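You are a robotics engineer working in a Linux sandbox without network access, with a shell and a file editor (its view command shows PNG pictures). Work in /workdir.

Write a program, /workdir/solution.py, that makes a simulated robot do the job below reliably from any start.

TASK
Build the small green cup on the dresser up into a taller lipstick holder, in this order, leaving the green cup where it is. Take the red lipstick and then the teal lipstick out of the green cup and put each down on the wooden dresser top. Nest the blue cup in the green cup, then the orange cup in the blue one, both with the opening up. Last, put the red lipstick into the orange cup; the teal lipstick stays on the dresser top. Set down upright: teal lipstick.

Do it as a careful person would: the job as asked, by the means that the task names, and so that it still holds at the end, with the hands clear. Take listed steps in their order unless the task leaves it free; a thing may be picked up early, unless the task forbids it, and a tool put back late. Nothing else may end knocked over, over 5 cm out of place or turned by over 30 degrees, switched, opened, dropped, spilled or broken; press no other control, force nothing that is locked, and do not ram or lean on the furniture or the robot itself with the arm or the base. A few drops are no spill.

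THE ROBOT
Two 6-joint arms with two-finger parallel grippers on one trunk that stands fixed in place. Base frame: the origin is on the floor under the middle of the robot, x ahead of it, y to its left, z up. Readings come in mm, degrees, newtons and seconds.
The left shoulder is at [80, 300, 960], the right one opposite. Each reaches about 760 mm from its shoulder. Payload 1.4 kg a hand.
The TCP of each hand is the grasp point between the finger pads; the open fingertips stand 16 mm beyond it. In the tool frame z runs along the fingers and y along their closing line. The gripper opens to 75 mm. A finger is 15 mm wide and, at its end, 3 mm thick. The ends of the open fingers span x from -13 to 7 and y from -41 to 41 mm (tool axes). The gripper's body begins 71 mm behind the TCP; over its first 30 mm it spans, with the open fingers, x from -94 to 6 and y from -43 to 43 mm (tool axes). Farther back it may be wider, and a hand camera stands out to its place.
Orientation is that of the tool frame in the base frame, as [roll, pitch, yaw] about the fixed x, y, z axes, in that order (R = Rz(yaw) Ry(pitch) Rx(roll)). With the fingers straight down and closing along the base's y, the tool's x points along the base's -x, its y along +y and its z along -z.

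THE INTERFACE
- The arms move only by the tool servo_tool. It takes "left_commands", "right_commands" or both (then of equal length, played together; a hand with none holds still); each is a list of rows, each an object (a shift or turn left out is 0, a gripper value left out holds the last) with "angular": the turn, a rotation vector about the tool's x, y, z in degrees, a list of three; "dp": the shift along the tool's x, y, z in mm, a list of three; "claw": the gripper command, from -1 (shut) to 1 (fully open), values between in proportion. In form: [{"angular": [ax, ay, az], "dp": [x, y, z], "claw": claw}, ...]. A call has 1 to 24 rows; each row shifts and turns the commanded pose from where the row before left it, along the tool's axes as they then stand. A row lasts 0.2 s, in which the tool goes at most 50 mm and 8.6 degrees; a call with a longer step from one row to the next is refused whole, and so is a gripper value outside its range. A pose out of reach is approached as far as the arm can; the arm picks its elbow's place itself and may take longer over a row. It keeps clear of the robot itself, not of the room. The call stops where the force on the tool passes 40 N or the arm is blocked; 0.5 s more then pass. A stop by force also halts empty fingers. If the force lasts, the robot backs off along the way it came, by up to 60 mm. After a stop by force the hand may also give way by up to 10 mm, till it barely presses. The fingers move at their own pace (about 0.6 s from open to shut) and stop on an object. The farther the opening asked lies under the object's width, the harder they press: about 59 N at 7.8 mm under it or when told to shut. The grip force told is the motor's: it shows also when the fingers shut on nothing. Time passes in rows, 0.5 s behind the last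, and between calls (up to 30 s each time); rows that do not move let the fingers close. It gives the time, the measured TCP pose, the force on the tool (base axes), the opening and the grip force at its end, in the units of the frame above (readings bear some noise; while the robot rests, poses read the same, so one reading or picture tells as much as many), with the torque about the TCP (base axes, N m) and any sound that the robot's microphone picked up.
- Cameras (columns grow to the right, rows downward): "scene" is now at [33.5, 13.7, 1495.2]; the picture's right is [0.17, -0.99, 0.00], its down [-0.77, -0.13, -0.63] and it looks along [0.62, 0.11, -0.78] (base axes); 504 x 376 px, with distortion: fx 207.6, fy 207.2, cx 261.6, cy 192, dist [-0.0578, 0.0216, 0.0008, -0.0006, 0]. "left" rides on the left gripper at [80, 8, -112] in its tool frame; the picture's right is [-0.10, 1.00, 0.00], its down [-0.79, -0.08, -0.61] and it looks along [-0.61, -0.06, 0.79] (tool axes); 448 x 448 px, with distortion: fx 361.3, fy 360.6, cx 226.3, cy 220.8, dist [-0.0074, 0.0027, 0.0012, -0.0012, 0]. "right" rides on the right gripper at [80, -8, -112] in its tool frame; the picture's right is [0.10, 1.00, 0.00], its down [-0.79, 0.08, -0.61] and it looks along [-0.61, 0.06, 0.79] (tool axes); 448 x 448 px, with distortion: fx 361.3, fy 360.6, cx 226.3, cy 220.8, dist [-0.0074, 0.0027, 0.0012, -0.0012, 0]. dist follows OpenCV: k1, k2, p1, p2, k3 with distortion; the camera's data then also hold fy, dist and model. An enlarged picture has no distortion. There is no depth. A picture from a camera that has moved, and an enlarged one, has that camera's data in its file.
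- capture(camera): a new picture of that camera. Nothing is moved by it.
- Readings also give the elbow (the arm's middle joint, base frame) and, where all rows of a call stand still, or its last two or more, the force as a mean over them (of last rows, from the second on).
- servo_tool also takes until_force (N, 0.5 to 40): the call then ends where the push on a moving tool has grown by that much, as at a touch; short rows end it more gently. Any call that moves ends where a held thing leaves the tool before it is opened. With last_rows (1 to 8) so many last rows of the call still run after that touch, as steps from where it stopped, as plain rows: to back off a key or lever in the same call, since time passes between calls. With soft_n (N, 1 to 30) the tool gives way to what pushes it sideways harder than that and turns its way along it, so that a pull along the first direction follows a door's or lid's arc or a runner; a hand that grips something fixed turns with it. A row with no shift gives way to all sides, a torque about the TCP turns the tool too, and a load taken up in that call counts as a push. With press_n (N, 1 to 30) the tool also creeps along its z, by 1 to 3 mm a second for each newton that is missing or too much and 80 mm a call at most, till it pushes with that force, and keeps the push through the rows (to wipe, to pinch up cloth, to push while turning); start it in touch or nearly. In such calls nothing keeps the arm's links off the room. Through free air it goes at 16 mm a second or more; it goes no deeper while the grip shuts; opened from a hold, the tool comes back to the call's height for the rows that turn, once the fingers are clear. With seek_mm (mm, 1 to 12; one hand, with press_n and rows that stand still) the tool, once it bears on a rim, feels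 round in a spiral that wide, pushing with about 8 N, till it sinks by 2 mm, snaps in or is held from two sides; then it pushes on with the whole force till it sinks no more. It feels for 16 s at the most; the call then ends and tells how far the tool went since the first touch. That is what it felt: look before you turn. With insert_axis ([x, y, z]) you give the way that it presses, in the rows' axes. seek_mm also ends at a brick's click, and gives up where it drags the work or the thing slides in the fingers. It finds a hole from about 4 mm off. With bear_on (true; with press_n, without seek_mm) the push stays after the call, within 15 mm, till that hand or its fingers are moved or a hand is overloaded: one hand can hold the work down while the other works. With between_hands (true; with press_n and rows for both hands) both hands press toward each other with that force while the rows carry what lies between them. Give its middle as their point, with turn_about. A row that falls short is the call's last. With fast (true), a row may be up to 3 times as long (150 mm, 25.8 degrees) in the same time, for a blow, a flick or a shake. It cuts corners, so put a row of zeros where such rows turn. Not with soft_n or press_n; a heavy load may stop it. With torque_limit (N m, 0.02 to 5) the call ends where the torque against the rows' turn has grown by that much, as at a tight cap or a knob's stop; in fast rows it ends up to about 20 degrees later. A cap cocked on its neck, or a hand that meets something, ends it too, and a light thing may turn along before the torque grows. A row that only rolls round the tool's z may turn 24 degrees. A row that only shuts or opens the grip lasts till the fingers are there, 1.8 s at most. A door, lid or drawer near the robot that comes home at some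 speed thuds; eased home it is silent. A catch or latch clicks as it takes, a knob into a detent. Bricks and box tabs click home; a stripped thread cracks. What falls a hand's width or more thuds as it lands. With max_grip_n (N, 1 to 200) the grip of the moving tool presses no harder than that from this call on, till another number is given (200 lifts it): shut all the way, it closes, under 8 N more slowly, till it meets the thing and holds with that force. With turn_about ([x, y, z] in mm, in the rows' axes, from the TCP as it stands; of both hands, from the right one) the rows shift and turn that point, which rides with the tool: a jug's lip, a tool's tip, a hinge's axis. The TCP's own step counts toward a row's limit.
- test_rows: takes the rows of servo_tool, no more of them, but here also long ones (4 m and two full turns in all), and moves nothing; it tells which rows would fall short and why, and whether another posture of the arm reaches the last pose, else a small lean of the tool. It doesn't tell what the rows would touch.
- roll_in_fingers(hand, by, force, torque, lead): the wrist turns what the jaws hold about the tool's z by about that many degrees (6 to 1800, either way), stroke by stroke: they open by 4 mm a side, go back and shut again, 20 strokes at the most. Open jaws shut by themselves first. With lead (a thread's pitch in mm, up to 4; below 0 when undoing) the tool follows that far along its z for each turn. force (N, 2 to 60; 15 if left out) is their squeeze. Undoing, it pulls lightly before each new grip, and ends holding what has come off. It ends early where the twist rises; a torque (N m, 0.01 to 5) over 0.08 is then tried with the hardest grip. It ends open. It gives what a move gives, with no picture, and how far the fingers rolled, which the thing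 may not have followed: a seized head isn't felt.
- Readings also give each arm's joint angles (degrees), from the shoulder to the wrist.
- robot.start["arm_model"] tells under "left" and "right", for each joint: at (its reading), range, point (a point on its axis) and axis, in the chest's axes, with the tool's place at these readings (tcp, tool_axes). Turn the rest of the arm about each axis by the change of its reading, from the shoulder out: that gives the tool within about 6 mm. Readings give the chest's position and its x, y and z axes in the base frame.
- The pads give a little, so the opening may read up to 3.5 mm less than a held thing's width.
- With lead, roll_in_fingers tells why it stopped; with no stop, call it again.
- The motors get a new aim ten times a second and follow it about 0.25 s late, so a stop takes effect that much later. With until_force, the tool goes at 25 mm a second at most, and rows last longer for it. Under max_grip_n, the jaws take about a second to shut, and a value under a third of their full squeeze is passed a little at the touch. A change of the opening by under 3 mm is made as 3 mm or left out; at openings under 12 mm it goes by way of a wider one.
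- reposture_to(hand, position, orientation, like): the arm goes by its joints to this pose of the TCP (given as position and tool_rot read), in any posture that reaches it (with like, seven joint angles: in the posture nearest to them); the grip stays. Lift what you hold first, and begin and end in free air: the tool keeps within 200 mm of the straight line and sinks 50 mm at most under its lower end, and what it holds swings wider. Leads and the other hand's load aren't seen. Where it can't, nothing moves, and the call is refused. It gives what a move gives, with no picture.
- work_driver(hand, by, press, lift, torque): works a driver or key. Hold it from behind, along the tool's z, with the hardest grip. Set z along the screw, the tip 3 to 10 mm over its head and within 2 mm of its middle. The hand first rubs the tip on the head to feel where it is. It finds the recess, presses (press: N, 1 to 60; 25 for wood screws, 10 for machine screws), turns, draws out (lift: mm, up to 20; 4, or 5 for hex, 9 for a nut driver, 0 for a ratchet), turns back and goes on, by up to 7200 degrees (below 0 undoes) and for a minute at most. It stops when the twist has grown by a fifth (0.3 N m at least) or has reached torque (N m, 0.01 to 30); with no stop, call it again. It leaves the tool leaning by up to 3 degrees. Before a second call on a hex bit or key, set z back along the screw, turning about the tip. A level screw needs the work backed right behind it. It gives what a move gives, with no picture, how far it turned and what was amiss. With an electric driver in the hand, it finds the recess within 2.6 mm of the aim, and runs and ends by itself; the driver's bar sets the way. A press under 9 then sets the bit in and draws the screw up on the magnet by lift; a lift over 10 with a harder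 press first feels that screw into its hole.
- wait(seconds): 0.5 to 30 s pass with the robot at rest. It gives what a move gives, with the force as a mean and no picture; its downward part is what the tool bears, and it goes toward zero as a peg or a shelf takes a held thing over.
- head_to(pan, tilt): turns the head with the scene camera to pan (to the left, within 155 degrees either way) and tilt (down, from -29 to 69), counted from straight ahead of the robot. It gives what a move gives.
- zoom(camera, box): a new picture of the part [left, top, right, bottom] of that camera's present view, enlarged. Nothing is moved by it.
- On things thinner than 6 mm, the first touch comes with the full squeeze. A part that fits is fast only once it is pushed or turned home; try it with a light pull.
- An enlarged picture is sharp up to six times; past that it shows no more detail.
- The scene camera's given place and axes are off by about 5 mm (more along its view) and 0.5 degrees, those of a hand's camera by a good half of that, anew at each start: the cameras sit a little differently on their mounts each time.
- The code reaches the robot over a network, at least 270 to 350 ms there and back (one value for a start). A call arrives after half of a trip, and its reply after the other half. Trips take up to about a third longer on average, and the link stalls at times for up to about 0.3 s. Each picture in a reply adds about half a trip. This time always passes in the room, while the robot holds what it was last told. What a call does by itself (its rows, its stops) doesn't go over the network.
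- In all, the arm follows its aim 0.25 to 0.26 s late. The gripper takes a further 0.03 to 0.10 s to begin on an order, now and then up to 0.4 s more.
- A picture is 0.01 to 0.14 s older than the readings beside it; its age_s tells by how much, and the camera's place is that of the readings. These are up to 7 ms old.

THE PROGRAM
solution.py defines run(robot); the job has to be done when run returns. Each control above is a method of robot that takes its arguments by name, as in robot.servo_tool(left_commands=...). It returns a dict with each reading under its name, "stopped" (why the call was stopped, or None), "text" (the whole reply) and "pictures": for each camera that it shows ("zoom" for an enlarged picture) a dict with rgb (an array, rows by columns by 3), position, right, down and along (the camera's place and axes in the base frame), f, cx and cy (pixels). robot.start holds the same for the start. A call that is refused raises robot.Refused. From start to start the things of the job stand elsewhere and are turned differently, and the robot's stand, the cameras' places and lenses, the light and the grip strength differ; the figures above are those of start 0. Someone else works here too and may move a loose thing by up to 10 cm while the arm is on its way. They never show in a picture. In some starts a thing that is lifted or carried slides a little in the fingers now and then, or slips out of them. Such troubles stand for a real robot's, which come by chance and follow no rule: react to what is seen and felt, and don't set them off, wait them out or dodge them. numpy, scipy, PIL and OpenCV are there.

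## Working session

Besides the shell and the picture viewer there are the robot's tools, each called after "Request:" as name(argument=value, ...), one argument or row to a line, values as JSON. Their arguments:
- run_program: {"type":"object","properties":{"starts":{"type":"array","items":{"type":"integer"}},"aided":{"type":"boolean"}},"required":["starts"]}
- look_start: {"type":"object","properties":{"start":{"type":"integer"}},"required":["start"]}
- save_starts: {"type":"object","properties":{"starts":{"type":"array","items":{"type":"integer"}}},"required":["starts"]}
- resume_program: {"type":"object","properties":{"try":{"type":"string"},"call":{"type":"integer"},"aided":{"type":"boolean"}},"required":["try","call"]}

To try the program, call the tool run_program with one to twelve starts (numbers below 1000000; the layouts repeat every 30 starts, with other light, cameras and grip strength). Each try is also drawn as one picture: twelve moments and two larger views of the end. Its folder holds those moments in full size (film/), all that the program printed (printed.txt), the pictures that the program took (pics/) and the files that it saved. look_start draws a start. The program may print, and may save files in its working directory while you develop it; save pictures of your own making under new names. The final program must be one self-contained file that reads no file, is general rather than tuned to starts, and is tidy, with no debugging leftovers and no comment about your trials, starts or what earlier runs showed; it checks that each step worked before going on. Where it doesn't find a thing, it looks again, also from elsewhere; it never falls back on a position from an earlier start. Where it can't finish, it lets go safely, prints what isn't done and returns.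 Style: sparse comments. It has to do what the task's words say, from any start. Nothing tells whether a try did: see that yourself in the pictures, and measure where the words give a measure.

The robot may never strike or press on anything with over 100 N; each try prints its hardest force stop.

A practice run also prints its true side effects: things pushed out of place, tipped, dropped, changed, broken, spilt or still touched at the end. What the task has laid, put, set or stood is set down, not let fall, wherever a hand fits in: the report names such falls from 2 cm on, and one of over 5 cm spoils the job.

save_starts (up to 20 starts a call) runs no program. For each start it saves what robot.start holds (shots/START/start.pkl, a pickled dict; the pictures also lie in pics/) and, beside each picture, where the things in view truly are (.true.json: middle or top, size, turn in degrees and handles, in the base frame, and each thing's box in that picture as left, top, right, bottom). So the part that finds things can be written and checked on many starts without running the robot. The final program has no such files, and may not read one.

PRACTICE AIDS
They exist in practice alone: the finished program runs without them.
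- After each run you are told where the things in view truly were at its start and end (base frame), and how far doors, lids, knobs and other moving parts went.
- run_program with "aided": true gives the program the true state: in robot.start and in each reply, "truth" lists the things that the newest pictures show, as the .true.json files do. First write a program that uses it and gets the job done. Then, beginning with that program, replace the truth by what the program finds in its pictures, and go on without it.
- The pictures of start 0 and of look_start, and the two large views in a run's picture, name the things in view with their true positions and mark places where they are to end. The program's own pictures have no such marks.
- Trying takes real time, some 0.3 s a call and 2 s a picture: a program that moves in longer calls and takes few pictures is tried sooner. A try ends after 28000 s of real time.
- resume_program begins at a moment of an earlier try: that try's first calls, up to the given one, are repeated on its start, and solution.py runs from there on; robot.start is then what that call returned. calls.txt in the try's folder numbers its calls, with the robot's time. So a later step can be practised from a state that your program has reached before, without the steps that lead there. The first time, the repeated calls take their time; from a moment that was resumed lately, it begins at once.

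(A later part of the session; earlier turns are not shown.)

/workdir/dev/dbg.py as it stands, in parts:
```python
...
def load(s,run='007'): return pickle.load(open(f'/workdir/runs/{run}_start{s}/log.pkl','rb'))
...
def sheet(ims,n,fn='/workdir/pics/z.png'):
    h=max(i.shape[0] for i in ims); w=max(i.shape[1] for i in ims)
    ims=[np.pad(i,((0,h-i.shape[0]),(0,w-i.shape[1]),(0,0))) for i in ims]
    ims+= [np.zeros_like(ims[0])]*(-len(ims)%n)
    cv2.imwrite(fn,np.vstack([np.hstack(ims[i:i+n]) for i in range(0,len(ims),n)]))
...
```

```bash
cd /workdir; cat dev/p4_arm.py dev/p5_survey.py
```

```text
class Arm:
    """One arm. Its poses are where the hand truly is, as far as the hand camera has shown."""

    def __init__(self, robot, side):
        self.robot, self.side, self.reply = robot, side, robot.start
        model, joints = robot.start["arm_model"][side], [0, 1, 3, 4, 5, 6]
        chest = Pose(robot.start["chest position"], np.array(robot.start["chest axes"]).T)
        points, axes = chest.apply(model["point"])[joints], np.array(model["axis"])[joints] @ chest.axes.T
        tool = chest @ Pose(model["tcp"], np.array(model["tool_axes"]).T)
        wrist = points[4] + axes[4] * ((points[5] - points[4]) @ axes[4])
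        self.base = np.r_[points[0, :2], points[1, 2]]
        self.links = [norm(b - a) for a, b in zip([self.base, *points[1:4]], [*points[1:4], wrist])]
        self.wrist = tool.inverse().apply(wrist)
        angles, _, own_axes = self.posture(tool.p, tool.axes)
        signs = np.sign((own_axes * axes).sum(axis=1))
        room = np.array(model["range"])[joints] - np.array(model["at"])[joints, None]
        self.limits = np.sort(angles[:, None] + signs[:, None] * room, axis=1)
        # What the readings miss: an angle at each joint, and a shift between the arm and the head camera.
        self.error = np.r_[np.radians([0, -0.3, -0.5, -1, 0, 0]), 0, 0, 0]
        self.error_doubt = np.diag(np.r_[np.radians([1, 1, 1.5, 2, 2.5, 3]), 7, 7, 3]) ** 2
        self.last_look = self.read
        self.command, self.lag = self.read, np.zeros(3)
        view = View(robot.start["pictures"][side])
        self.given_mount = self.read.inverse() @ view.pose
        self.mount = true_mount(view, self.given_mount, self.opening)
        self.held = None
        self.rest = Pose([300, self.base[1] * 1.15, TABLE + 110], tool_axes(np.sign(self.base[1]) * 5, 25))

    @property
    def read(self):
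        return read_pose(self.reply, self.side)

    @property
    def opening(self):
        return self.reply[f"{self.side}_opening"]

    @property
    def pose(self):
        return self.corrected(self.read)

    def posture(self, p, axes):
        """Angles, places and axes of the joints for tool poses; the elbow's angle goes past 0 out of reach."""
        def dot(a, b):
            return (a * b).sum(axis=-1)

        def in_plane(elevation):
            return out * np.cos(elevation)[..., None] + UP * np.sin(elevation)[..., None]

        offset, upper, fore, palm = self.links
        x, z, wrist = axes[..., 0], axes[..., 2], p + axes @ self.wrist
        out = unit((wrist - self.base) * [1, 1, 0])
        side = np.cross(UP, out)
        pitch = np.arctan2(z[..., 2], dot(z, out))
        shoulder, cuff = self.base + offset * out, wrist - palm * in_plane(pitch)
        cosine = (dot(cuff - shoulder, cuff - shoulder) - upper ** 2 - fore ** 2) / (2 * upper * fore)
        bend = np.arccos(np.clip(cosine, -1, 1))
        lift = (np.arctan2(cuff[..., 2] - shoulder[..., 2], dot(cuff - shoulder, out))
                + np.arctan2(fore * np.sin(bend), upper + fore * np.cos(bend)))
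        swivel = np.cross(side, in_plane(pitch))
        angles = [np.arctan2(out[..., 1], out[..., 0]), lift, 3 * np.maximum(cosine - 1, 0) - bend, pitch - lift + bend,
                  -np.arcsin(np.clip(dot(z, side), -1, 1)), np.arctan2(dot(np.cross(swivel, x), z), dot(swivel, x))]
        places = [self.base + 0 * out, shoulder, shoulder + upper * in_plane(lift), cuff, wrist, wrist]
        return (np.degrees(np.stack(angles, axis=-1)), np.stack(places, axis=-2),
                np.stack([UP + 0 * out, -side, -side, -side, swivel, z], axis=-2))

    def strain(self, angles):
        """A cost that grows as joints near their ends or the elbow straightens."""
        room = np.minimum(angles - self.limits[:, 0], self.limits[:, 1] - angles).min(axis=-1)
        return shortfall(room - 4, 10) + 2 * shortfall(-angles[..., 2] - 16, 22) + 0.15 * (angles[..., 4] / 60) ** 2

    def error_map(self, pose):
        _, places, axes = self.posture(pose.p, pose.axes)
        return np.hstack([np.vstack([np.cross(axes, pose.p - places).T, axes.T]), np.eye(6, 3)])

    def corrected(self, read):
        error = self.error_map(read) @ self.error
        return Pose(read.p + error[:3], turn(error[3:]) @ read.axes)

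    def as_read(self, pose):
        read = pose
        for _ in range(4):
            error = self.error_map(read) @ self.error
            read = Pose(pose.p - error[:3], turn(-error[3:]) @ pose.axes)
        return read

    def send(self, waypoints, pace, **options):
        """Takes the command through the waypoints, easing in and out of each leg; pace is in mm a row."""
        rows = []
        for goal in waypoints:
            start = self.command
            shift, degrees = start.gap(goal)
            count = int(np.ceil(max(shift / pace, degrees / min(6, pace / 4 + 1), 1e-3)))
            steps = np.ones(count) if count < 3 else np.r_[0.3, 0.7, np.ones(count - 2), 0.7, 0.3]
            for part in np.cumsum(steps) / steps.sum():
                pose = start.toward(goal, part)
                step = self.command.inverse() @ pose
                rows.append({"dp": step.p.tolist(), "angular": np.degrees(turn_vector(step.axes)).tolist()})
                self.command = pose
        for first in range(0, len(rows), 24):
            self.reply = self.robot.servo_tool(**{f"{self.side}_commands": rows[first:first + 24]}, **options)
            stopped = self.reply["stopped"] or next((key for key in self.reply if "out of reach" in key), None)
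            if stopped:
                self.settle()
                self.command = self.read.shifted(self.lag)
                return stopped
        self.settle()
        return None

    def settle(self):
        for _ in range(6):
            before = self.read
            self.reply = self.robot.wait(seconds=0.5)
            if before.gap(self.read)[0] < 0.5:
                break

    def move(self, waypoints, pace=30):
        stopped = self.send([self.as_read(pose).shifted(self.lag) for pose in waypoints], pace)
        if stopped:
            raise Setback(f"the {self.side} arm was stopped: {stopped}")
        self.lag += 0.4 * (self.command.p - self.read.p - self.lag)

    def home_in(self, pose, tolerance=1.0, pace=10):
        """Brings the hand to the pose by adding to the command what the soft joints fall short."""
        goal = self.as_read(pose)
        for attempt in range(6):
            shift, spin = goal.p - self.read.p, turn_vector(goal.axes @ self.read.axes.T)
            if norm(shift) < tolerance * (1 + 0.15 * attempt) and np.degrees(norm(spin)) < 1.5:
                break
            stopped = self.send([Pose(self.command.p + shift, turn(spin) @ self.command.axes)], pace)
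            if stopped:
                raise Setback(f"the {self.side} arm was stopped: {stopped}")

    def grip(self, opening, **options):
        rows = [{"claw": float(np.clip(opening / 37.5 - 1, -1, 1))}]
        self.reply = self.robot.servo_tool(**{f"{self.side}_commands": rows}, **options)
        self.settle()

    def view(self):
        """A picture of the hand camera, placed in tool axes, with the hand itself masked."""
        picture = self.robot.capture(camera=self.side)["pictures"][self.side]
        view = View(picture)
        if self.mount is None and self.opening > 70:
            self.mount = true_mount(view, self.given_mount, self.opening)
        view.pose = self.mount or self.given_mount
        for corners in [*fingers_at(FINGER_CORNERS, self.opening), BODY_CORNERS]:
            view.hide(corners)
        return view

    def look(self, things, focus=()):
        """Learns from a picture where the hand and what it holds truly are. Fails if the focus is not seen."""
        view, hand = self.view(), self.pose
        mount, carried = view.pose, []
        if self.held:
            self.find_held(view, [thing.moved(hand.inverse()) for thing in things])
            carried = [self.held]
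        shift, degrees = self.read.gap(self.last_look)
        loosen = min(0.25 + shift / 400 + degrees / 60, 1.0)
        error_doubt = self.error_doubt + np.diag(np.r_[np.radians([0.4, 0.4, 0.5, 1, 1, 1]), 2, 2, 2] * loosen) ** 2
        error_map = self.error_map(self.read)
        play = error_map @ error_doubt @ error_map.T

        def fit(group, reaches):
            now = view.pose @ mount.inverse()
            others = [thing for thing in things if thing.name not in {t.name for t in group}]
            return view.fit(group, others + [thing.moved(now) for thing in carried], hand, mount, play, reaches)

        view.pose = hand @ mount
        in_sight = [thing for thing in things if view.outline_count(thing, things + [t.moved(hand) for t in carried]) > 25]
        main = [thing for thing in in_sight if thing in focus] or in_sight[:1] * (not focus)
        if not main:
            if focus:
                raise Setback(f"the {focus[0].name} one is out of the hand camera's sight")
            return False
        pixel = view.pixels(main[0].middle)
        blur = view.f[0] * np.sqrt(np.trace(play[:3, :3])) / norm(main[0].middle - view.pose.p)
        shift = view.best_shift(main, [t for t in things if t not in main] + [t.moved(hand) for t in carried],
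                                reach=float(np.clip(4 * blur, 24, 90)))
        depth = view.pose.inverse().apply(main[0].middle)[2]
        view.pose = view.pose.shifted((view.rays(pixel) - view.rays(pixel + shift)) * depth)
        group = [copy.copy(thing) for thing in main]
        matches = fit(group, (12, 9, 7, 5, 4, 3, 3))
        if min(share for share, _ in matches) < 0.35 or max(share for share, _ in matches) < 0.55:
            if focus:
                raise Setback(f"the {focus[0].name} one is not where it was")
            return False
        rest = [copy.copy(thing) for thing in in_sight if thing not in main and thing.name in CUPS]
        if rest:
            before = view.pose, view.covariance
            wider = [copy.copy(thing) for thing in group] + rest
            more = fit(wider, (20, 14, 9, 6, 4, 3, 3))
            if min(share for share, _ in more[len(main):]) > 0.5 and more[0][0] > matches[0][0] - 0.1:
                group = wider
            else:
                view.pose, view.covariance = before
        for thing, fitted in zip(main, group):
            thing.middle, thing.axis = fitted.middle, fitted.axis
        true = view.pose @ mount.inverse()
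        gain = error_doubt @ error_map.T @ np.linalg.inv(play)
        self.error = self.error + gain @ np.r_[true.p - hand.p, turn_vector(true.axes @ hand.axes.T)]
        self.error_doubt = error_doubt - gain @ (play - view.covariance[-6:, -6:]) @ gain.T
        self.last_look = self.read
        return True

    def find_held(self, view, others):
        held = self.held.with_doubt([6, 1, 6], [2, 8, 2])
        pixel, depth = view.pixels(held.middle), view.pose.inverse().apply(held.middle)[2]
        shift = view.best_shift([held], others, reach=40, step=2)
        held.middle = held.middle + (view.rays(pixel + shift) - view.rays(pixel)) * depth * [1, 0, 1]
        (share, _), = view.fit([held], others, reaches=(16, 12, 9, 7, 5, 4, 3, 3))
        if share < 0.35:
            raise Setback(f"the {held.name} one is not seen in the hand")
        self.held = held


def placed(name, middle, axis=UP, holder=None):
    """A thing at rest, with the doubt that goes with the way it rests."""
    thing = Thing(name, middle, axis)
    thing.holder = holder
    if holder:
        thing.doubt = doubt([8, 8, 1], 8) if name in LIPSTICKS else doubt([2, 2, 8], 4)
    else:
        thing.doubt = doubt([10, 10, 0.3], 0.2) if abs(thing.axis[2]) > 0.9 else doubt([10, 10, 0.3], [1, 1, 15])
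    return thing


def lying(name, place, azimuth):
    thing = Thing(name, place)
    taper = (thing.radius - thing.profile[2, 0]) / thing.height * (name in CUPS)
    return placed(name, [*place[:2], TABLE + thing.radius - taper * thing.height / 2], heading(azimuth) + taper * UP)


class Ground:
    """The dresser top as the head camera shows it: bare wood, and room that other things may fill."""
    CELL = 5.0
    LOW = np.array([350.0, -550.0, TABLE])

    def __init__(self, view, things):
        x, y, z = (low + self.CELL * np.arange(n) for low, n in zip(self.LOW, (110, 230, 44)))
        points = np.stack(np.meshgrid(x, y, z, indexing="ij"), axis=-1)
        bare = view.masks["wood"].astype(np.uint8)
        for thing in things:
            hull = cv2.convexHull(view.pixels(thing.corners()).astype(np.int32))
            cv2.fillConvexPoly(bare, hull, 1)
            cv2.polylines(bare, [hull], True, 1, 9)
        bare = cv2.morphologyEx(bare, cv2.MORPH_OPEN, np.ones((3, 3), np.uint8))
        free = view.sample(bare, view.pixels(points).reshape(len(x), -1, 2)).reshape(points.shape[:3]) > 0.5
        wood = free[..., 0]
        runs = ndimage.minimum_filter1d(wood, 9, axis=0)
        self.edge = float(np.median(x[runs.argmax(axis=0)[runs.any(axis=0)]]))
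        on_top = (x > self.edge + 5)[:, None]
        filled = np.logical_and.accumulate(~free, axis=2) & on_top[..., None]
        self.room = ndimage.distance_transform_edt(~filled) * self.CELL
        self.bare = ndimage.distance_transform_edt(wood & on_top) * self.CELL
        self.places = points[:, :, 0]

    def lookup(self, field, points):
        index = np.round((points[..., :field.ndim] - self.LOW[:field.ndim]) / self.CELL).astype(int)
        return field[tuple(np.moveaxis(np.clip(index, 0, np.array(field.shape) - 1), -1, 0))]

    def height(self, points):
        """How far the points are from the dresser and its handles."""
        return np.hypot(np.maximum(points[..., 2] - TABLE, 0), np.maximum(self.edge - 50 - points[..., 0], 0)) \
            + np.minimum(points[..., 2] - TABLE, 0) * (points[..., 0] > self.edge - 50)


class Head:
    def __init__(self, robot):
        self.robot, self.shift, self.aim = robot, None, None

    def turn_to(self, pan, tilt):
        if self.aim != (pan, tilt):
            self.robot.head_to(pan=pan, tilt=tilt)
            self.robot.wait(seconds=0.5)
            self.wide = View(self.robot.capture(camera="scene")["pictures"]["scene"])
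            self.aim = (pan, tilt)

    def zoom(self, point, width):
        half = np.array([width, width * self.wide.size[1] / self.wide.size[0]]) / 2
        middle = np.clip(self.wide.pixels(point), half, self.wide.size - half)
        box = [int(v) for v in np.r_[middle - half, middle + half]]
        view = View(self.robot.zoom(camera="scene", box=box)["pictures"]["zoom"])
        if self.shift is not None:
            view.pose = view.pose.shifted(self.shift)
        return view

    def guesses(self, view, name, found, near=None):
        """Ways in which the thing could lie under the patches of its colour, the likeliest first."""
        shape = Thing(name, np.zeros(3))
        cups = [cup for cup in found if cup.name in CUPS and cup.lean < 30]
        guesses = [placed(name, cup.seat(name), cup.axis, cup.name) for cup in cups if (name, cup.name) in SEAT]
        mask = cv2.morphologyEx(view.masks[name].astype(np.uint8), cv2.MORPH_OPEN, np.ones((3, 3), np.uint8))
        count, labels, stats, middles = cv2.connectedComponentsWithStats(mask)
        for i in 1 + np.argsort(-stats[1:, 4])[:8]:
            place = view.at_height(middles[i], TABLE + 30)
            scale = view.f[0] / norm(place - view.pose.p)
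            fill = stats[i, 4] / scale ** 2 / (2 * shape.radius * shape.height)
            if not 0.06 < fill < 3 or not 350 < place[0] < 950 or (near is not None and norm(place - near) > 90):
                continue
            rows, columns = np.nonzero(labels == i)
            upper = rows <= rows.min() + 1.3 * shape.radius * scale
            crown = np.array([columns[upper].mean(), rows.min() + 0.72 * shape.radius * scale])
            inset = (shape.height - CAP_LENGTH) / 2 * (name in LIPSTICKS)
            guesses.append(placed(name, view.at_height(middles[i], TABLE + shape.height / 2 + inset) - inset * UP))
            if name in CUPS:
                guesses.append(placed(name, guesses[-1].middle, -UP))
            else:
                guesses.append(placed(name, view.at_height(crown, TABLE + shape.height) - UP * shape.height / 2))
                for cup in cups:
                    top = view.at_height(crown, cup.seat(name)[2] + shape.height / 2)
                    if norm((top - cup.middle)[:2]) < 55:
                        for foot in (top - UP * shape.height, cup.seat(name) - UP * shape.height / 2):
                            if norm((foot - cup.middle)[:2]) < 20:
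                                guesses.append(placed(name, (top + foot) / 2, top - foot, cup.name))
            for azimuth in range(0, 360, 20):
                place = view.at_height(middles[i], TABLE + shape.radius) - inset * heading(azimuth)
                guesses.append(lying(name, place, azimuth))
        scores = [view.overlap(guess, found, cells=24) + 0.08 * (guess.lean < 30) for guess in guesses]
        return [guesses[i] for i in np.argsort(scores)[::-1] if scores[i] > 0.2]

    def find(self, overview, name, found, views):
        """The thing as a close view shows it, and that view; None if there is no such thing."""
        tried = []
        for rough in self.guesses(overview, name, found):
            if len(tried) == 3:
                break
            if any(norm(rough.middle - place) < 70 for place in tried):
                continue
            tried.append(rough.middle)
            view = next((v for v in views if (np.abs(v.pixels(rough.corners()) - v.size / 2) < v.size / 2 - 25).all()), None)
            if view is None:
                view = self.zoom(rough.middle, 84)
                views.append(view)
            guesses = self.guesses(view, name, found, rough.middle)
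            upright, fallen = ([g for g in guesses if (g.lean < 30) == kind][:4] for kind in (True, False))
            best, best_score = None, 0.5
            for guess in upright + fallen:
                (share, _), = view.fit([guess], found, reaches=(12, 8, 5, 4, 3))
                score = 0.5 * share + 0.5 * view.overlap(guess, found) + 0.05 * (guess.lean < 30)
                if score > best_score:
                    best, best_score = guess, score
            if best:
                return best, view
        return None

    def survey(self):
        """Finds the things and the free ground; what is not found is looked for from other angles."""
        found, views_of = [], {}
        ground = None
        for pan, tilt, width in ((3, 48, 250), (25, 50, 250), (-25, 50, 250)):
            self.turn_to(pan, tilt)
            middle = heading(pan) * 620 + UP * TABLE
            overview, views = self.zoom(middle, width), []
            for name in ("green", "blue", "orange", "teal", "red"):
                result = None if name in views_of else self.find(overview, name, found, views)
                if result:
                    found.append(result[0])
                    views_of[name] = result[1]
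            if self.shift is None:
                self.calibrate(found, views_of, [overview, *views])
            ground = ground or Ground(overview, found)
            if len(found) == len(PROFILES):
                break
        for thing in found:
            view = views_of[thing.name]
            view.fit([thing], [other for other in found if other is not thing], reaches=(5, 4, 3, 3))
            free = thing.holder or thing.lean > 30
            thing.doubt = view.covariance[:6, :6] * 2 * bool(free) + doubt([1.5, 1.5, 0.5], 0.3)
        return {thing.name: thing for thing in found}, ground

    def calibrate(self, found, views_of, views):
        """Corrects the camera's distance from the dresser top by the sizes at which the cups appear."""
        shifts = []
        for cup in found:
            if cup.name in CUPS and cup.lean < 5 and not cup.holder:
                view, loose = views_of[cup.name], cup.with_doubt(20, 0.2)
                view.fit([loose], [other for other in found if other is not cup], reaches=(5, 4, 3, 3))
                ray = loose.middle - view.pose.p
                shifts.append(ray / ray[2] * (cup.middle[2] - loose.middle[2]))
        self.shift = np.median(shifts, axis=0) if shifts else np.zeros(3)
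        for view in views:
            view.pose = view.pose.shifted(self.shift)
        for thing in found:
            ray = thing.middle + self.shift - views[0].pose.p
            thing.middle = thing.middle + self.shift - ray / ray[2] * self.shift[2]
```

```bash
cd /workdir; cat dev/dbg.py dev/t7.py dev/exp2.py; cat dev/kin.py | head -120
```

```text
import pickle,cv2,numpy as np,sys
import glob
def lib():
    g={}
    exec(compile(''.join(open(f).read() for f in sorted(glob.glob('/workdir/dev/p[0-9]_*.py'))),'lib','exec'),g); return g
globals().update(lib())
def load(s,run='007'): return pickle.load(open(f'/workdir/runs/{run}_start{s}/log.pkl','rb'))
def draw(v,things,scale=1,flip=False,crop=None,text=None):
    im=v.rgb[...,::-1].copy(); im[v.hidden>0]=im[v.hidden>0]//2+40
    im=cv2.resize(im,None,fx=scale,fy=scale,interpolation=cv2.INTER_CUBIC)
    for t in things:
        p,n,f,w=v.edges(t,things,3)
        for u,ff,ww in zip(v.pixels(p),f,w):
            ok=ww>0 and np.linalg.norm(u-ff)<1.5
            q=(u+.5)*scale-.5
            cv2.circle(im,(int(round(q[0])),int(round(q[1]))),1 if scale>1.2 else 0,(255,255,255) if ok else (255,0,255),-1)
    if crop:
        c=v.pixels(np.mean([t.middle for t in things],0))*scale
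        im=cv2.getRectSubPix(im,crop,(float(round(c[0])),float(round(c[1]))))
    if flip: im=np.ascontiguousarray(im[::-1,::-1])
    if text: cv2.putText(im,text,(3,14),0,0.45,(0,255,255),1)
    return im
def sheet(ims,n,fn='/workdir/pics/z.png'):
    h=max(i.shape[0] for i in ims); w=max(i.shape[1] for i in ims)
    ims=[np.pad(i,((0,h-i.shape[0]),(0,w-i.shape[1]),(0,0))) for i in ims]
    ims+= [np.zeros_like(ims[0])]*(-len(ims)%n)
    cv2.imwrite(fn,np.vstack([np.hstack(ims[i:i+n]) for i in range(0,len(ims),n)]))
def truth_things(T,red_first=None):
    out={}
    lids=[]
    for t in T:
        if t['name']=='dosing cup': out['blue']=Thing('blue',t['centre'])
        if t['name']=='stacking cup':
            n='green' if t['size'][0]>62 else 'orange'; out[n]=Thing(n,t['centre'])
            if n=='green': yaw=t['yaw']
    for n in out: out[n].middle[2]=TABLE+out[n].height/2
    g=out['green'].middle
    for n,sg in (('red',1),('teal',-1)):
        out[n]=Thing(n,g+sg*11.4*heading(yaw+90)); out[n].middle[2]=921-out[n].height/2
    return out
from dbg import *
import time
class Fake:
    def __init__(s,log): s.log=log; s.start={}
    def head_to(s,**k): pass
    def wait(s,**k): pass
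    def capture(s,camera): return {'pictures':{'scene':s.log[0][4]}}
    def zoom(s,camera,box):
        if box[2]-box[0]>150: return {'pictures':{'zoom':s.log[1][4]}}
        w=View(s.log[0][4]); P=w.at_height(np.array([box[0]+box[2],box[1]+box[3]])/2,870)
        c=min((l[4] for l in s.log[2:5]),key=lambda c:norm(View(c).pixels(P)-[252,188]))
        return {'pictures':{'zoom':c}}
ims=[]
for s in (0,5,14,23):
    log,T,moves,st=load(s)
    h=Head(Fake(log)); t=time.time()
    th,g=h.survey(); t0=truth_things(T)
    print(s,round(time.time()-t,1),h.shift.round(1),g.edge,[(n,t.holder,(t.middle-t0[n].middle).round(1).tolist(),round(t.lean,1)) for n,t in th.items()])
    ims.append(log[1][4]['rgb'][...,::-1])
    H=(g.room==0).sum(2)*5
    ims.append(cv2.resize(cv2.applyColorMap(H[::-1,::-1].astype(np.uint8),cv2.COLORMAP_TURBO),None,fx=2.2,fy=2.2,interpolation=0))
    ims.append(cv2.resize(cv2.applyColorMap((g.bare[::-1,::-1]*2).astype(np.uint8),cv2.COLORMAP_TURBO),None,fx=2.2,fy=2.2,interpolation=0))
    class R: start=st
    a=Arm(R,'left'); from kin import Kin
    K=Kin(st['arm_model']['left'],np.array(st['chest position']))
print(a.links,a.wrist,a.limits.round(0).tolist())
q=np.array([20,40,60,30,120,40.]); p,R_,pts,axs=K.fk(q); ang,pl,ax=a.posture(p,R_); print(ang.round(1),(np.abs((ax*axs).sum(1))).round(3), (K.range-q[:,None]).round(0).tolist(),(a.limits-ang[:,None]).round(0).tolist())
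sheet(ims,3)
import pickle
def pose(r,h): return np.array(r[h+'_position']),Rot.from_euler('xyz',r[h+'_tool_rot'],degrees=True).as_matrix()
def rows_to(p0,R0,p1,R1,step=30,turn=7):
    rv=Rot.from_matrix(R0.T@R1).as_rotvec()
    n=int(max(1,np.ceil(np.linalg.norm(p1-p0)/step),np.ceil(np.degrees(np.linalg.norm(rv))/turn)))
    return [{'dp':((R0@rotvec(rv*i/n)).T@(p1-p0)/n).tolist(),'angular':np.degrees(rv/n).tolist()} for i in range(n)]
def run(robot):
    r=robot.start; log=[]; moves=[]
    T=r['truth']
    cups={}
    for t in T:
        if t['name']=='dosing cup': cups['blue']=t
        if t['name']=='stacking cup': cups['green' if t['size'][0]>62 else 'orange']=t
    K={h:Kin(r['arm_model'][h],np.array(r['chest position'])) for h in ('left','right')}
    cmd={h:pose(r,h) for h in K}
    def go(h,p,R,claw=None):
        nonlocal r
        p=np.array(p,float)
        rows=rows_to(*cmd[h],p,R)
        if claw is not None: rows[0]['claw']=claw
        for i in range(0,len(rows),24): r=robot.servo_tool(**{h+'_commands':rows[i:i+24]})
        cmd[h]=(p,R)
        moves.append((h,p,R,pose(r,h),r[h+'_joint angles'],r[h+'_force']))
        if r['stopped'] or [k for k in r if 'reach' in k]: print(r['text'])
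    def shot(h,tag):
        c=robot.capture(camera=h)['pictures'][h]
        log.append((tag,h,pose(r,h),r[h+'_opening'],c))
    robot.head_to(pan=3,tilt=48)
    c=robot.capture(camera='scene')['pictures']['scene']
    log.append(('scene','scene',None,None,c))
    def zoom(P,w):
        q=np.array(P)-c['position']
        u=c['cx']+c['f']*(q@c['right'])/(q@c['along']); v=c['cy']+c['f']*(q@c['down'])/(q@c['along'])
        log.append(('zoom','scene',None,None,robot.zoom(camera='scene',box=[int(u-w),int(v-w*.746),int(u+w),int(v+w*.746)])['pictures']['zoom']))
    zoom([600,40,860],80)
    for k in cups: zoom(cups[k]['centre'],40)
    for h,names in (('left',['blue','green']),('right',['orange','green'])):
        home=cmd[h]
        go(h,home[0]+[0,0,100],home[1])
        for n in names:
            P=np.array(cups[n]['centre'],float); P[2]=910 if n=='green' else 900
            d=P-K[h].pt[0]; az=np.degrees(np.arctan2(d[1],d[0]))
            for t in range(35,80,5):
                q=K[h].ik(P,tool_axes(az,t))
                if q is not None and q[2]>38: break
            R=tool_axes(az,t)
            go(h,P-R[:,2]*70+[0,0,70],R)
            shot(h,n+' high')
            go(h,P-R[:,2]*60+[0,0,0],R,claw=0.1 if n=='green' else 1)
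            shot(h,n+' low')
            go(h,P-R[:,2]*70+[0,0,70],R,claw=1)
        go(h,home[0]+[0,0,100],home[1])
        go(h,*home)
    pickle.dump((log,T,moves,{k:v for k,v in robot.start.items()}),open('log.pkl','wb'))
import numpy as np
from scipy.spatial.transform import Rotation as Rot
Z=np.array([0.,0.,1.])
def unit(v): v=np.asarray(v,float); return v/np.linalg.norm(v,axis=-1,keepdims=True)
def rotvec(v): return Rot.from_rotvec(v).as_matrix()
def tool_axes(azimuth,tilt):
    a,t=np.radians(azimuth),np.radians(tilt)
    z=np.array([np.cos(a)*np.sin(t),np.sin(a)*np.sin(t),-np.cos(t)])
    y=np.array([-np.sin(a),np.cos(a),0.])
    return np.column_stack([np.cross(y,z),y,z])
class Kin:
    def __init__(s,m,chest):
        use=[0,1,3,4,5,6]
        s.use=use
        s.at=np.array(m['at'])[use]; s.range=np.array(m['range'])[use]
        s.pt=np.array(m['point'])[use]+chest; s.ax=unit(np.array(m['axis'])[use])
        s.p0=np.array(m['tcp'])+chest; s.R0=Rot.from_matrix(np.array(m['tool_axes']).T).as_matrix()
    def fk(s,q):
        R=np.eye(3); t=np.zeros(3); pts=[]; axs=[]
        for i in range(6):
            pts.append(R@s.pt[i]+t); axs.append(R@s.ax[i])
            Ri=rotvec(s.ax[i]*np.radians(q[i]-s.at[i]))
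            t=R@(s.pt[i]-Ri@s.pt[i])+t; R=R@Ri
        return R@s.p0+t,R@s.R0,np.array(pts),np.array(axs)
    def ik(s,p,R,q=None):
        q=np.array(s.at if q is None else q,float)
        for it in range(60):
            pp,RR,pts,axs=s.fk(q)
            e=np.r_[p-pp,200*Rot.from_matrix(R@RR.T).as_rotvec()]
            if np.linalg.norm(e)<0.05: return q
            J=np.vstack([np.cross(axs,pp-pts).T,200*axs.T])
            dq=np.degrees(J.T@np.linalg.solve(J@J.T+25*np.eye(6),e))
            q=q+dq*min(1,20/np.abs(dq).max())
            q[2]=max(q[2],16)
        return None
```

View /workdir/runs/007_start0/film.png

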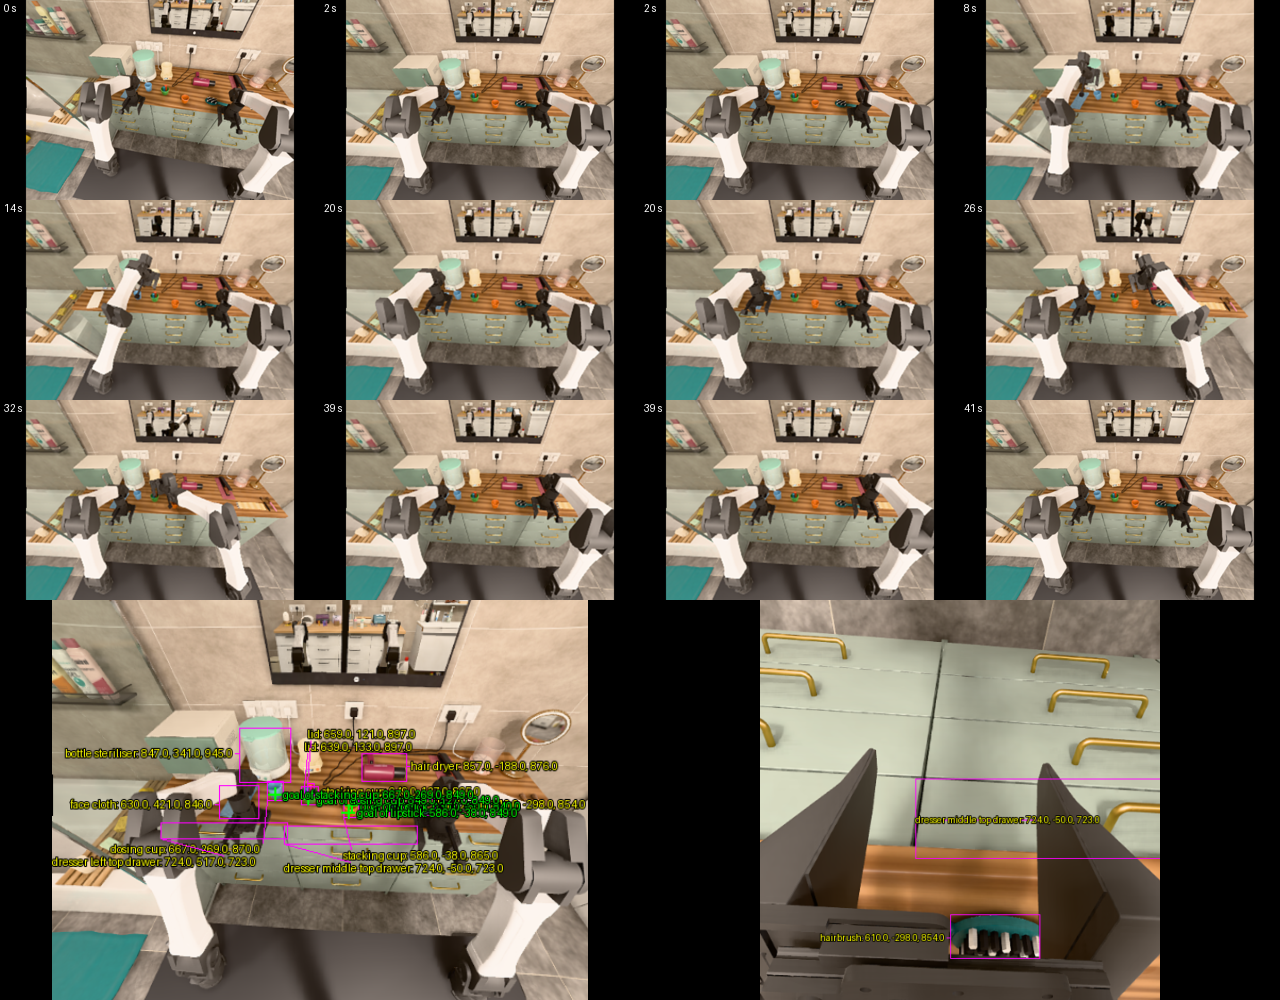

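```bash
cd /workdir; ls runs/007_start0 runs/007_start0/pics shots/0 shots/0/pics; cat shots/0/pics/*scene.true.json | head -c 2500; nproc; free -g
```

```text
runs/007_start0:
calls.txt
film
film.png
log.pkl
pics
printed.txt
solution.py

runs/007_start0/pics:
000_left.json
000_left.png
000_right.json
000_right.png
000_scene.json
000_scene.png
002_scene.json
002_scene.png
003_zoom.json
003_zoom.png
004_zoom.json
004_zoom.png
005_zoom.json
005_zoom.png
006_zoom.json
006_zoom.png
010_left.json
010_left.png
012_left.json
012_left.png
016_left.json
016_left.png
018_left.json
018_left.png
026_right.json
026_right.png
028_right.json
028_right.png
032_right.json
032_right.png
034_right.json
034_right.png

shots/0:
pics
start.pkl

shots/0/pics:
000_left.json
000_left.png
000_left.true.json
000_right.json
000_right.png
000_right.true.json
000_scene.json
000_scene.png
000_scene.true.json
{"time_s": 0.0, "things": [{"name": "dressing counter", "top": [630.0, -50.0, 840.0], "size": [1620.0, 160.0], "yaw": -90.0}, {"name": "dosing cup", "centre": [667.0, 269.0, 870.0], "size": [60.0, 57.0, 60.0], "yaw": -137.0, "tilt": 0, "foot_top_z": [840.0, 900.0], "box": [222, 155, 237, 172]}, {"name": "stacking cup", "centre": [649.0, 127.0, 865.0], "size": [66.0, 63.0, 51.0], "yaw": -119.0, "tilt": 0, "foot_top_z": [840.0, 891.0], "box": [253, 163, 269, 179]}, {"name": "stacking cup", "centre": [586.0, -38.0, 865.0], "size": [58.0, 55.0, 51.0], "yaw": -26.0, "tilt": 0, "foot_top_z": [840.0, 891.0], "box": [292, 177, 307, 195]}, {"name": "hairbrush", "centre": [610.0, -298.0, 854.0], "size": [72.0, 204.0, 28.0], "yaw": -10.0, "tilt": 0, "foot_top_z": [840.0, 868.0], "box": [336, 181, 380, 200]}, {"name": "face cloth", "centre": [630.0, 421.0, 846.0], "corners": [[714.0, 364.0, 843.0], [723.0, 453.0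, 843.0], [546.0, 477.0, 843.0], [535.0, 388.0, 843.0]], "top_z": 851.0, "own_corners": [[546.0, 477.0, 843.0], [546.0, 473.0, 849.0], [723.0, 449.0, 849.0], [723.0, 453.0, 843.0]], "lies_open": 0.53, "box": [178, 158, 215, 185]}, {"name": "lid", "centre": [639.0, 133.0, 897.0], "size": [21.0, 21.0, 48.0], "yaw": -119.0, "tilt": 0, "foot_top_z": [873.0, 921.0], "box": [256, 162, 262, 172]}, {"name": "lid", "centre": [659.0, 121.0, 897.0], "size": [21.0, 21.0, 48.0], "yaw": -119.0, "tilt": 0, "foot_top_z": [873.0, 921.0], "box": [261, 159, 265, 171]}, {"name": "dresser left top drawer", "centre": [724.0, 517.0, 723.0], "handles": [[519.0, 517.0, 757.0]], "moves": "slides", "axis": [-1.0, 0.0, 0.0], "now": 0.0, "shut_open": [0.0, 335.0], "box": [126, 184, 237, 209]}, {"name": "hair dryer", "centre": [857.0, -188.0, 876.0], "size": [185.0, 188.0, 71.0], "yaw": -90.0, "tilt": 1, "foot_top_z": [838.0, 914.0], "handles": [[900.0, -140.0, 858.0]], "box": [313, 135, 356, 163]}, {"name": "dresser middle top drawer", "centre": [724.0, -50.0, 723.0], "handles": [[519.0, -50.0, 757.0]], "moves": "slides", "axis": [-1.0, 0.0, 0.0], "now": 0.0, "shut_open": [0.0, 335.0], "box": [235, 197, 361, 226]}, {"name": "bottle steriliser", "centre": [847.0, 341.0, 945.0], "size": [188.0, 194.0, 210.0], "yaw": -102.0, "tilt": 0, "foot_top_z": [840.0, 1050.0], "box": [201, 105, 245, 155]}]}2
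               total        used        free      shared  buff/cache   available
Mem:               3           0           3           0           0           3
Swap:              0           0           0
```

```bash
cd /workdir/dev; cat > t8.py <<'EOF'
from dbg import *
ims=[]
for s in (0,23):
    log,T,moves,st=load(s)
    for i in (2,3,4): ims.append(log[i][4]['rgb'][...,::-1])
    for l in log[5:]:
        if 'green' in l[0] and l[1]=='left' or l[0]=='blue low': ims.append(l[4]['rgb'][::-1,::-1,::-1])
sheet(ims,3)
EOF
python3 t8.py
```

```text
(no output)
```

View /workdir/pics/z.png

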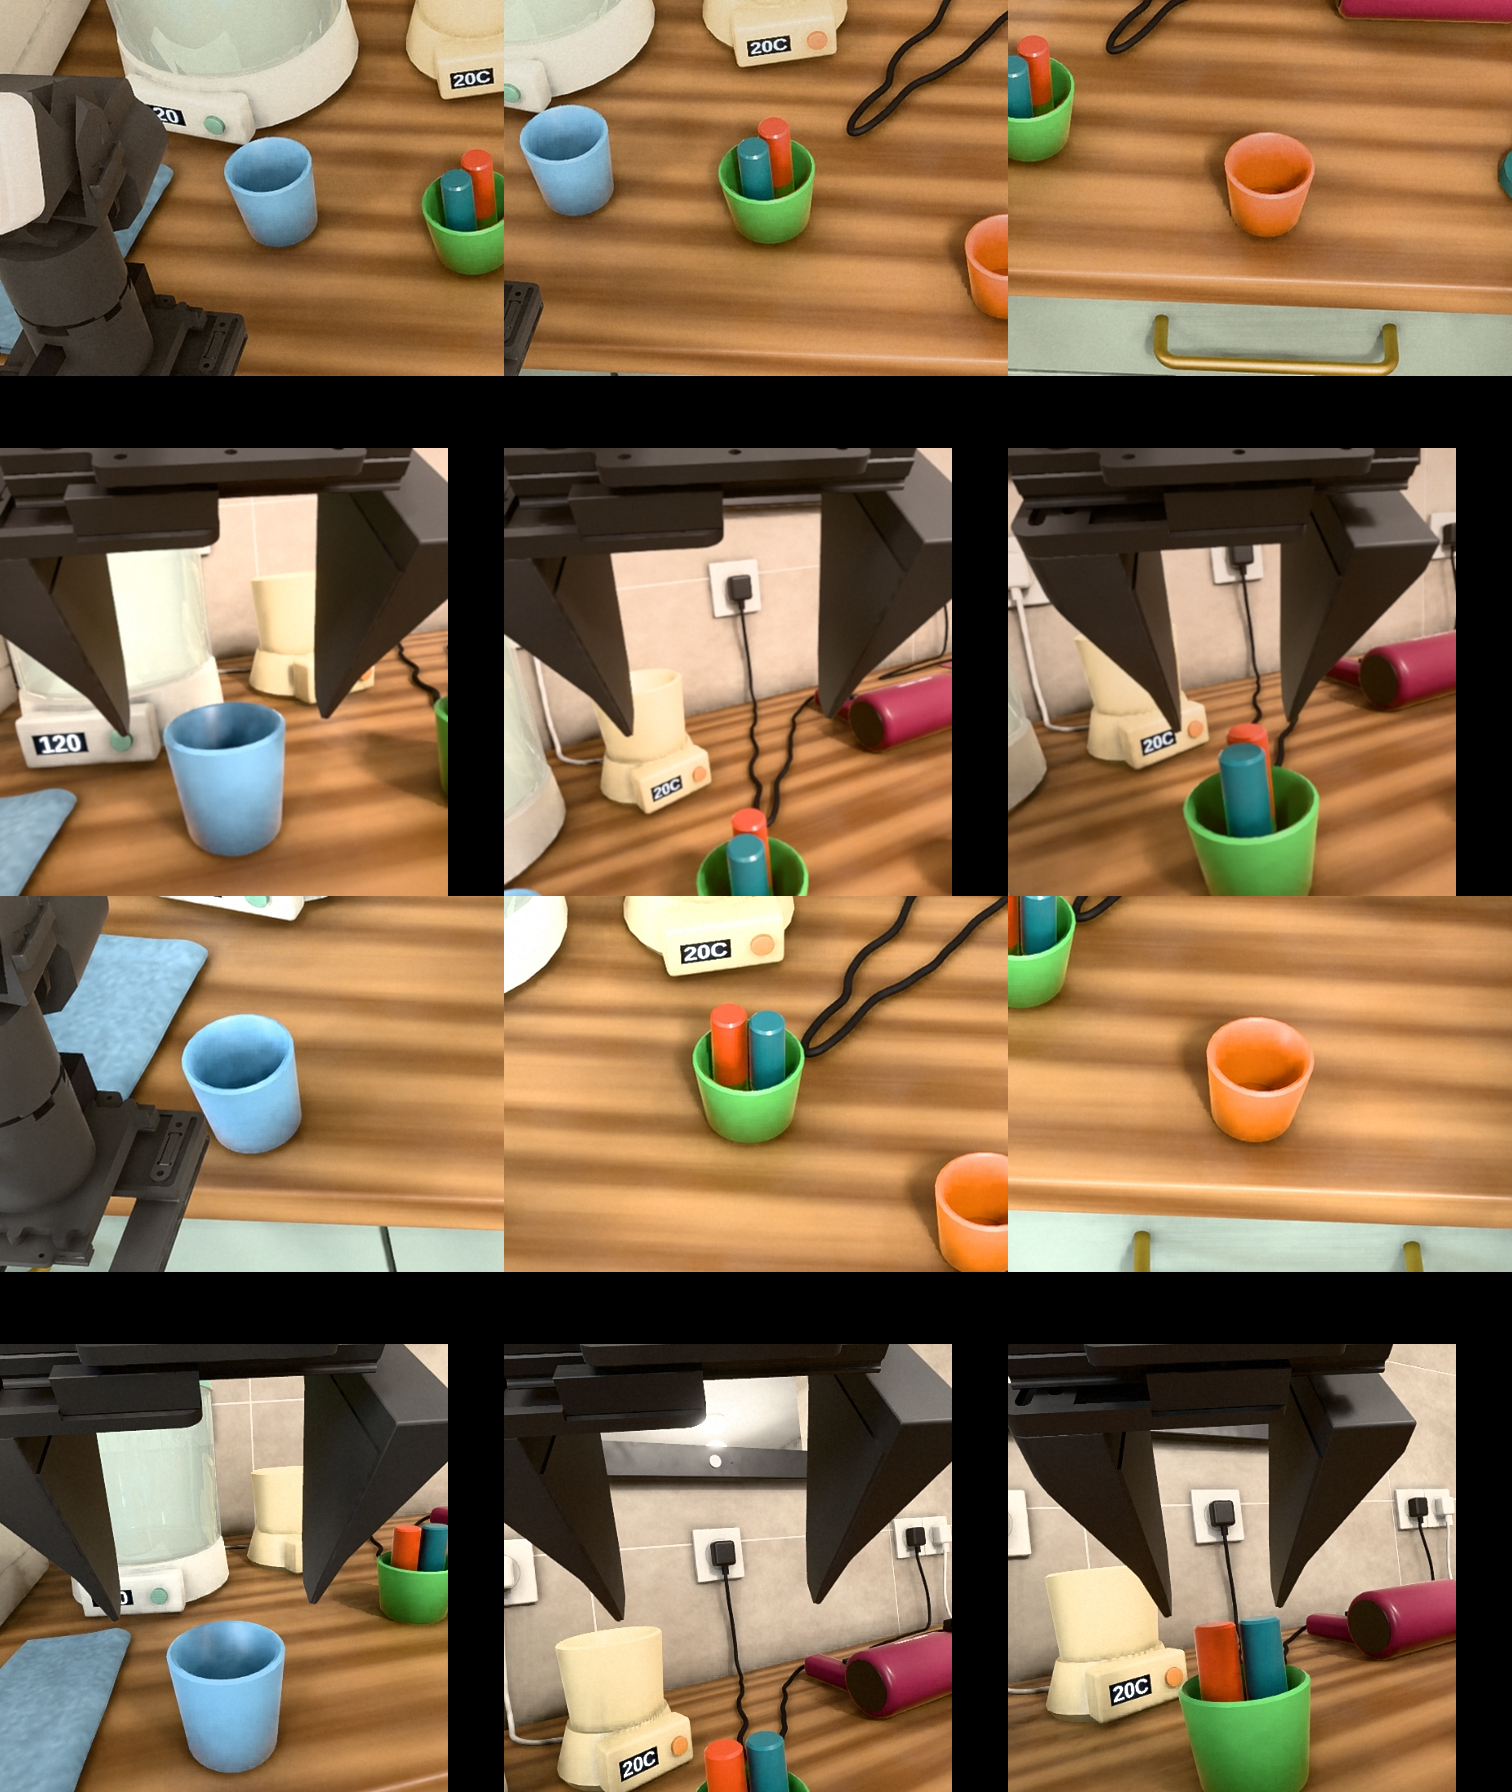

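```bash
cd /workdir/dev; df -h /workdir | tail -1; python3 t7.py 2>&1 | tail -3; cat ../runs/007_start0/pics/003_zoom.json; echo; cat ../runs/007_start0/pics/010_left.json; echo; head -20 ../runs/007_start0/calls.txt | cut -c1-200
```

```text
/dev/vda        252G  1.6G   80G   2% /
23 1.1 [ 7.8  2.2 -8.4] 535.0 [('green', None, [2.0, 6.3, 0.0], 0.1), ('blue', None, [1.1, 6.2, 0.1], 0.1), ('orange', None, [8.8, 5.8, 1.9], 82.7), ('teal', None, [4.7, 6.0, -4.0], 0.0)]
[20.000249998437518, 263.9910036345936, 252.25282951832273, 74.01453817555614] [-4.40331779e+01 -5.09834193e-03 -1.66255231e+02] [[-173.0, 148.0], [-28.0, 178.0], [-161.0, 12.0], [-102.0, 74.0], [-88.0, 88.0], [-118.0, 118.0]]
[-20.   50.  -46.2 -43.8 -30.  -40. ] [1. 1. 1. 1. 1. 1.] [[-168.0, 153.0], [-128.0, 78.0], [-58.0, 115.0], [-118.0, 58.0], [-118.0, 58.0], [-158.0, 78.0]] [[-153.0, 168.0], [-78.0, 128.0], [-115.0, 58.0], [-58.0, 118.0], [-58.0, 118.0], [-78.0, 158.0]]
{"position": [37.5, 4.3, 1499.3], "right": [0.0511, -0.9987, 0.0], "down": [-0.7429, -0.038, -0.6684], "along": [0.6675, 0.0342, -0.7438], "f": 645.4, "cx": 260.0, "cy": 183.6, "age_s": 0.038}
{"position": [488.5, 286.5, 1059.3], "right": [0.1249, 0.9905, 0.0581], "down": [0.2019, -0.0827, 0.9759], "along": [0.9714, -0.1102, -0.2103], "f": 361.3, "cx": 226.3, "cy": 220.8, "fy": 360.6, "dist": [-0.0074, 0.0027, 0.0012, -0.0012, 0], "model": "radial", "age_s": 0.045}
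1 1.3 s head_to
2 1.6 s capture
3 2.1 s zoom
4 2.5 s zoom
5 3.0 s zoom
6 3.5 s zoom
7 5.2 s servo_tool
8 7.7 s servo_tool
9 8.0 s capture
10 9.6 s servo_tool
11 9.9 s capture
12 11.5 s servo_tool
13 13.5 s servo_tool
14 13.8 s capture
15 15.4 s servo_tool
16 15.7 s capture
17 17.3 s servo_tool
18 19.9 s servo_tool
19 21.5 s servo_tool
20 23.1 s servo_tool
```

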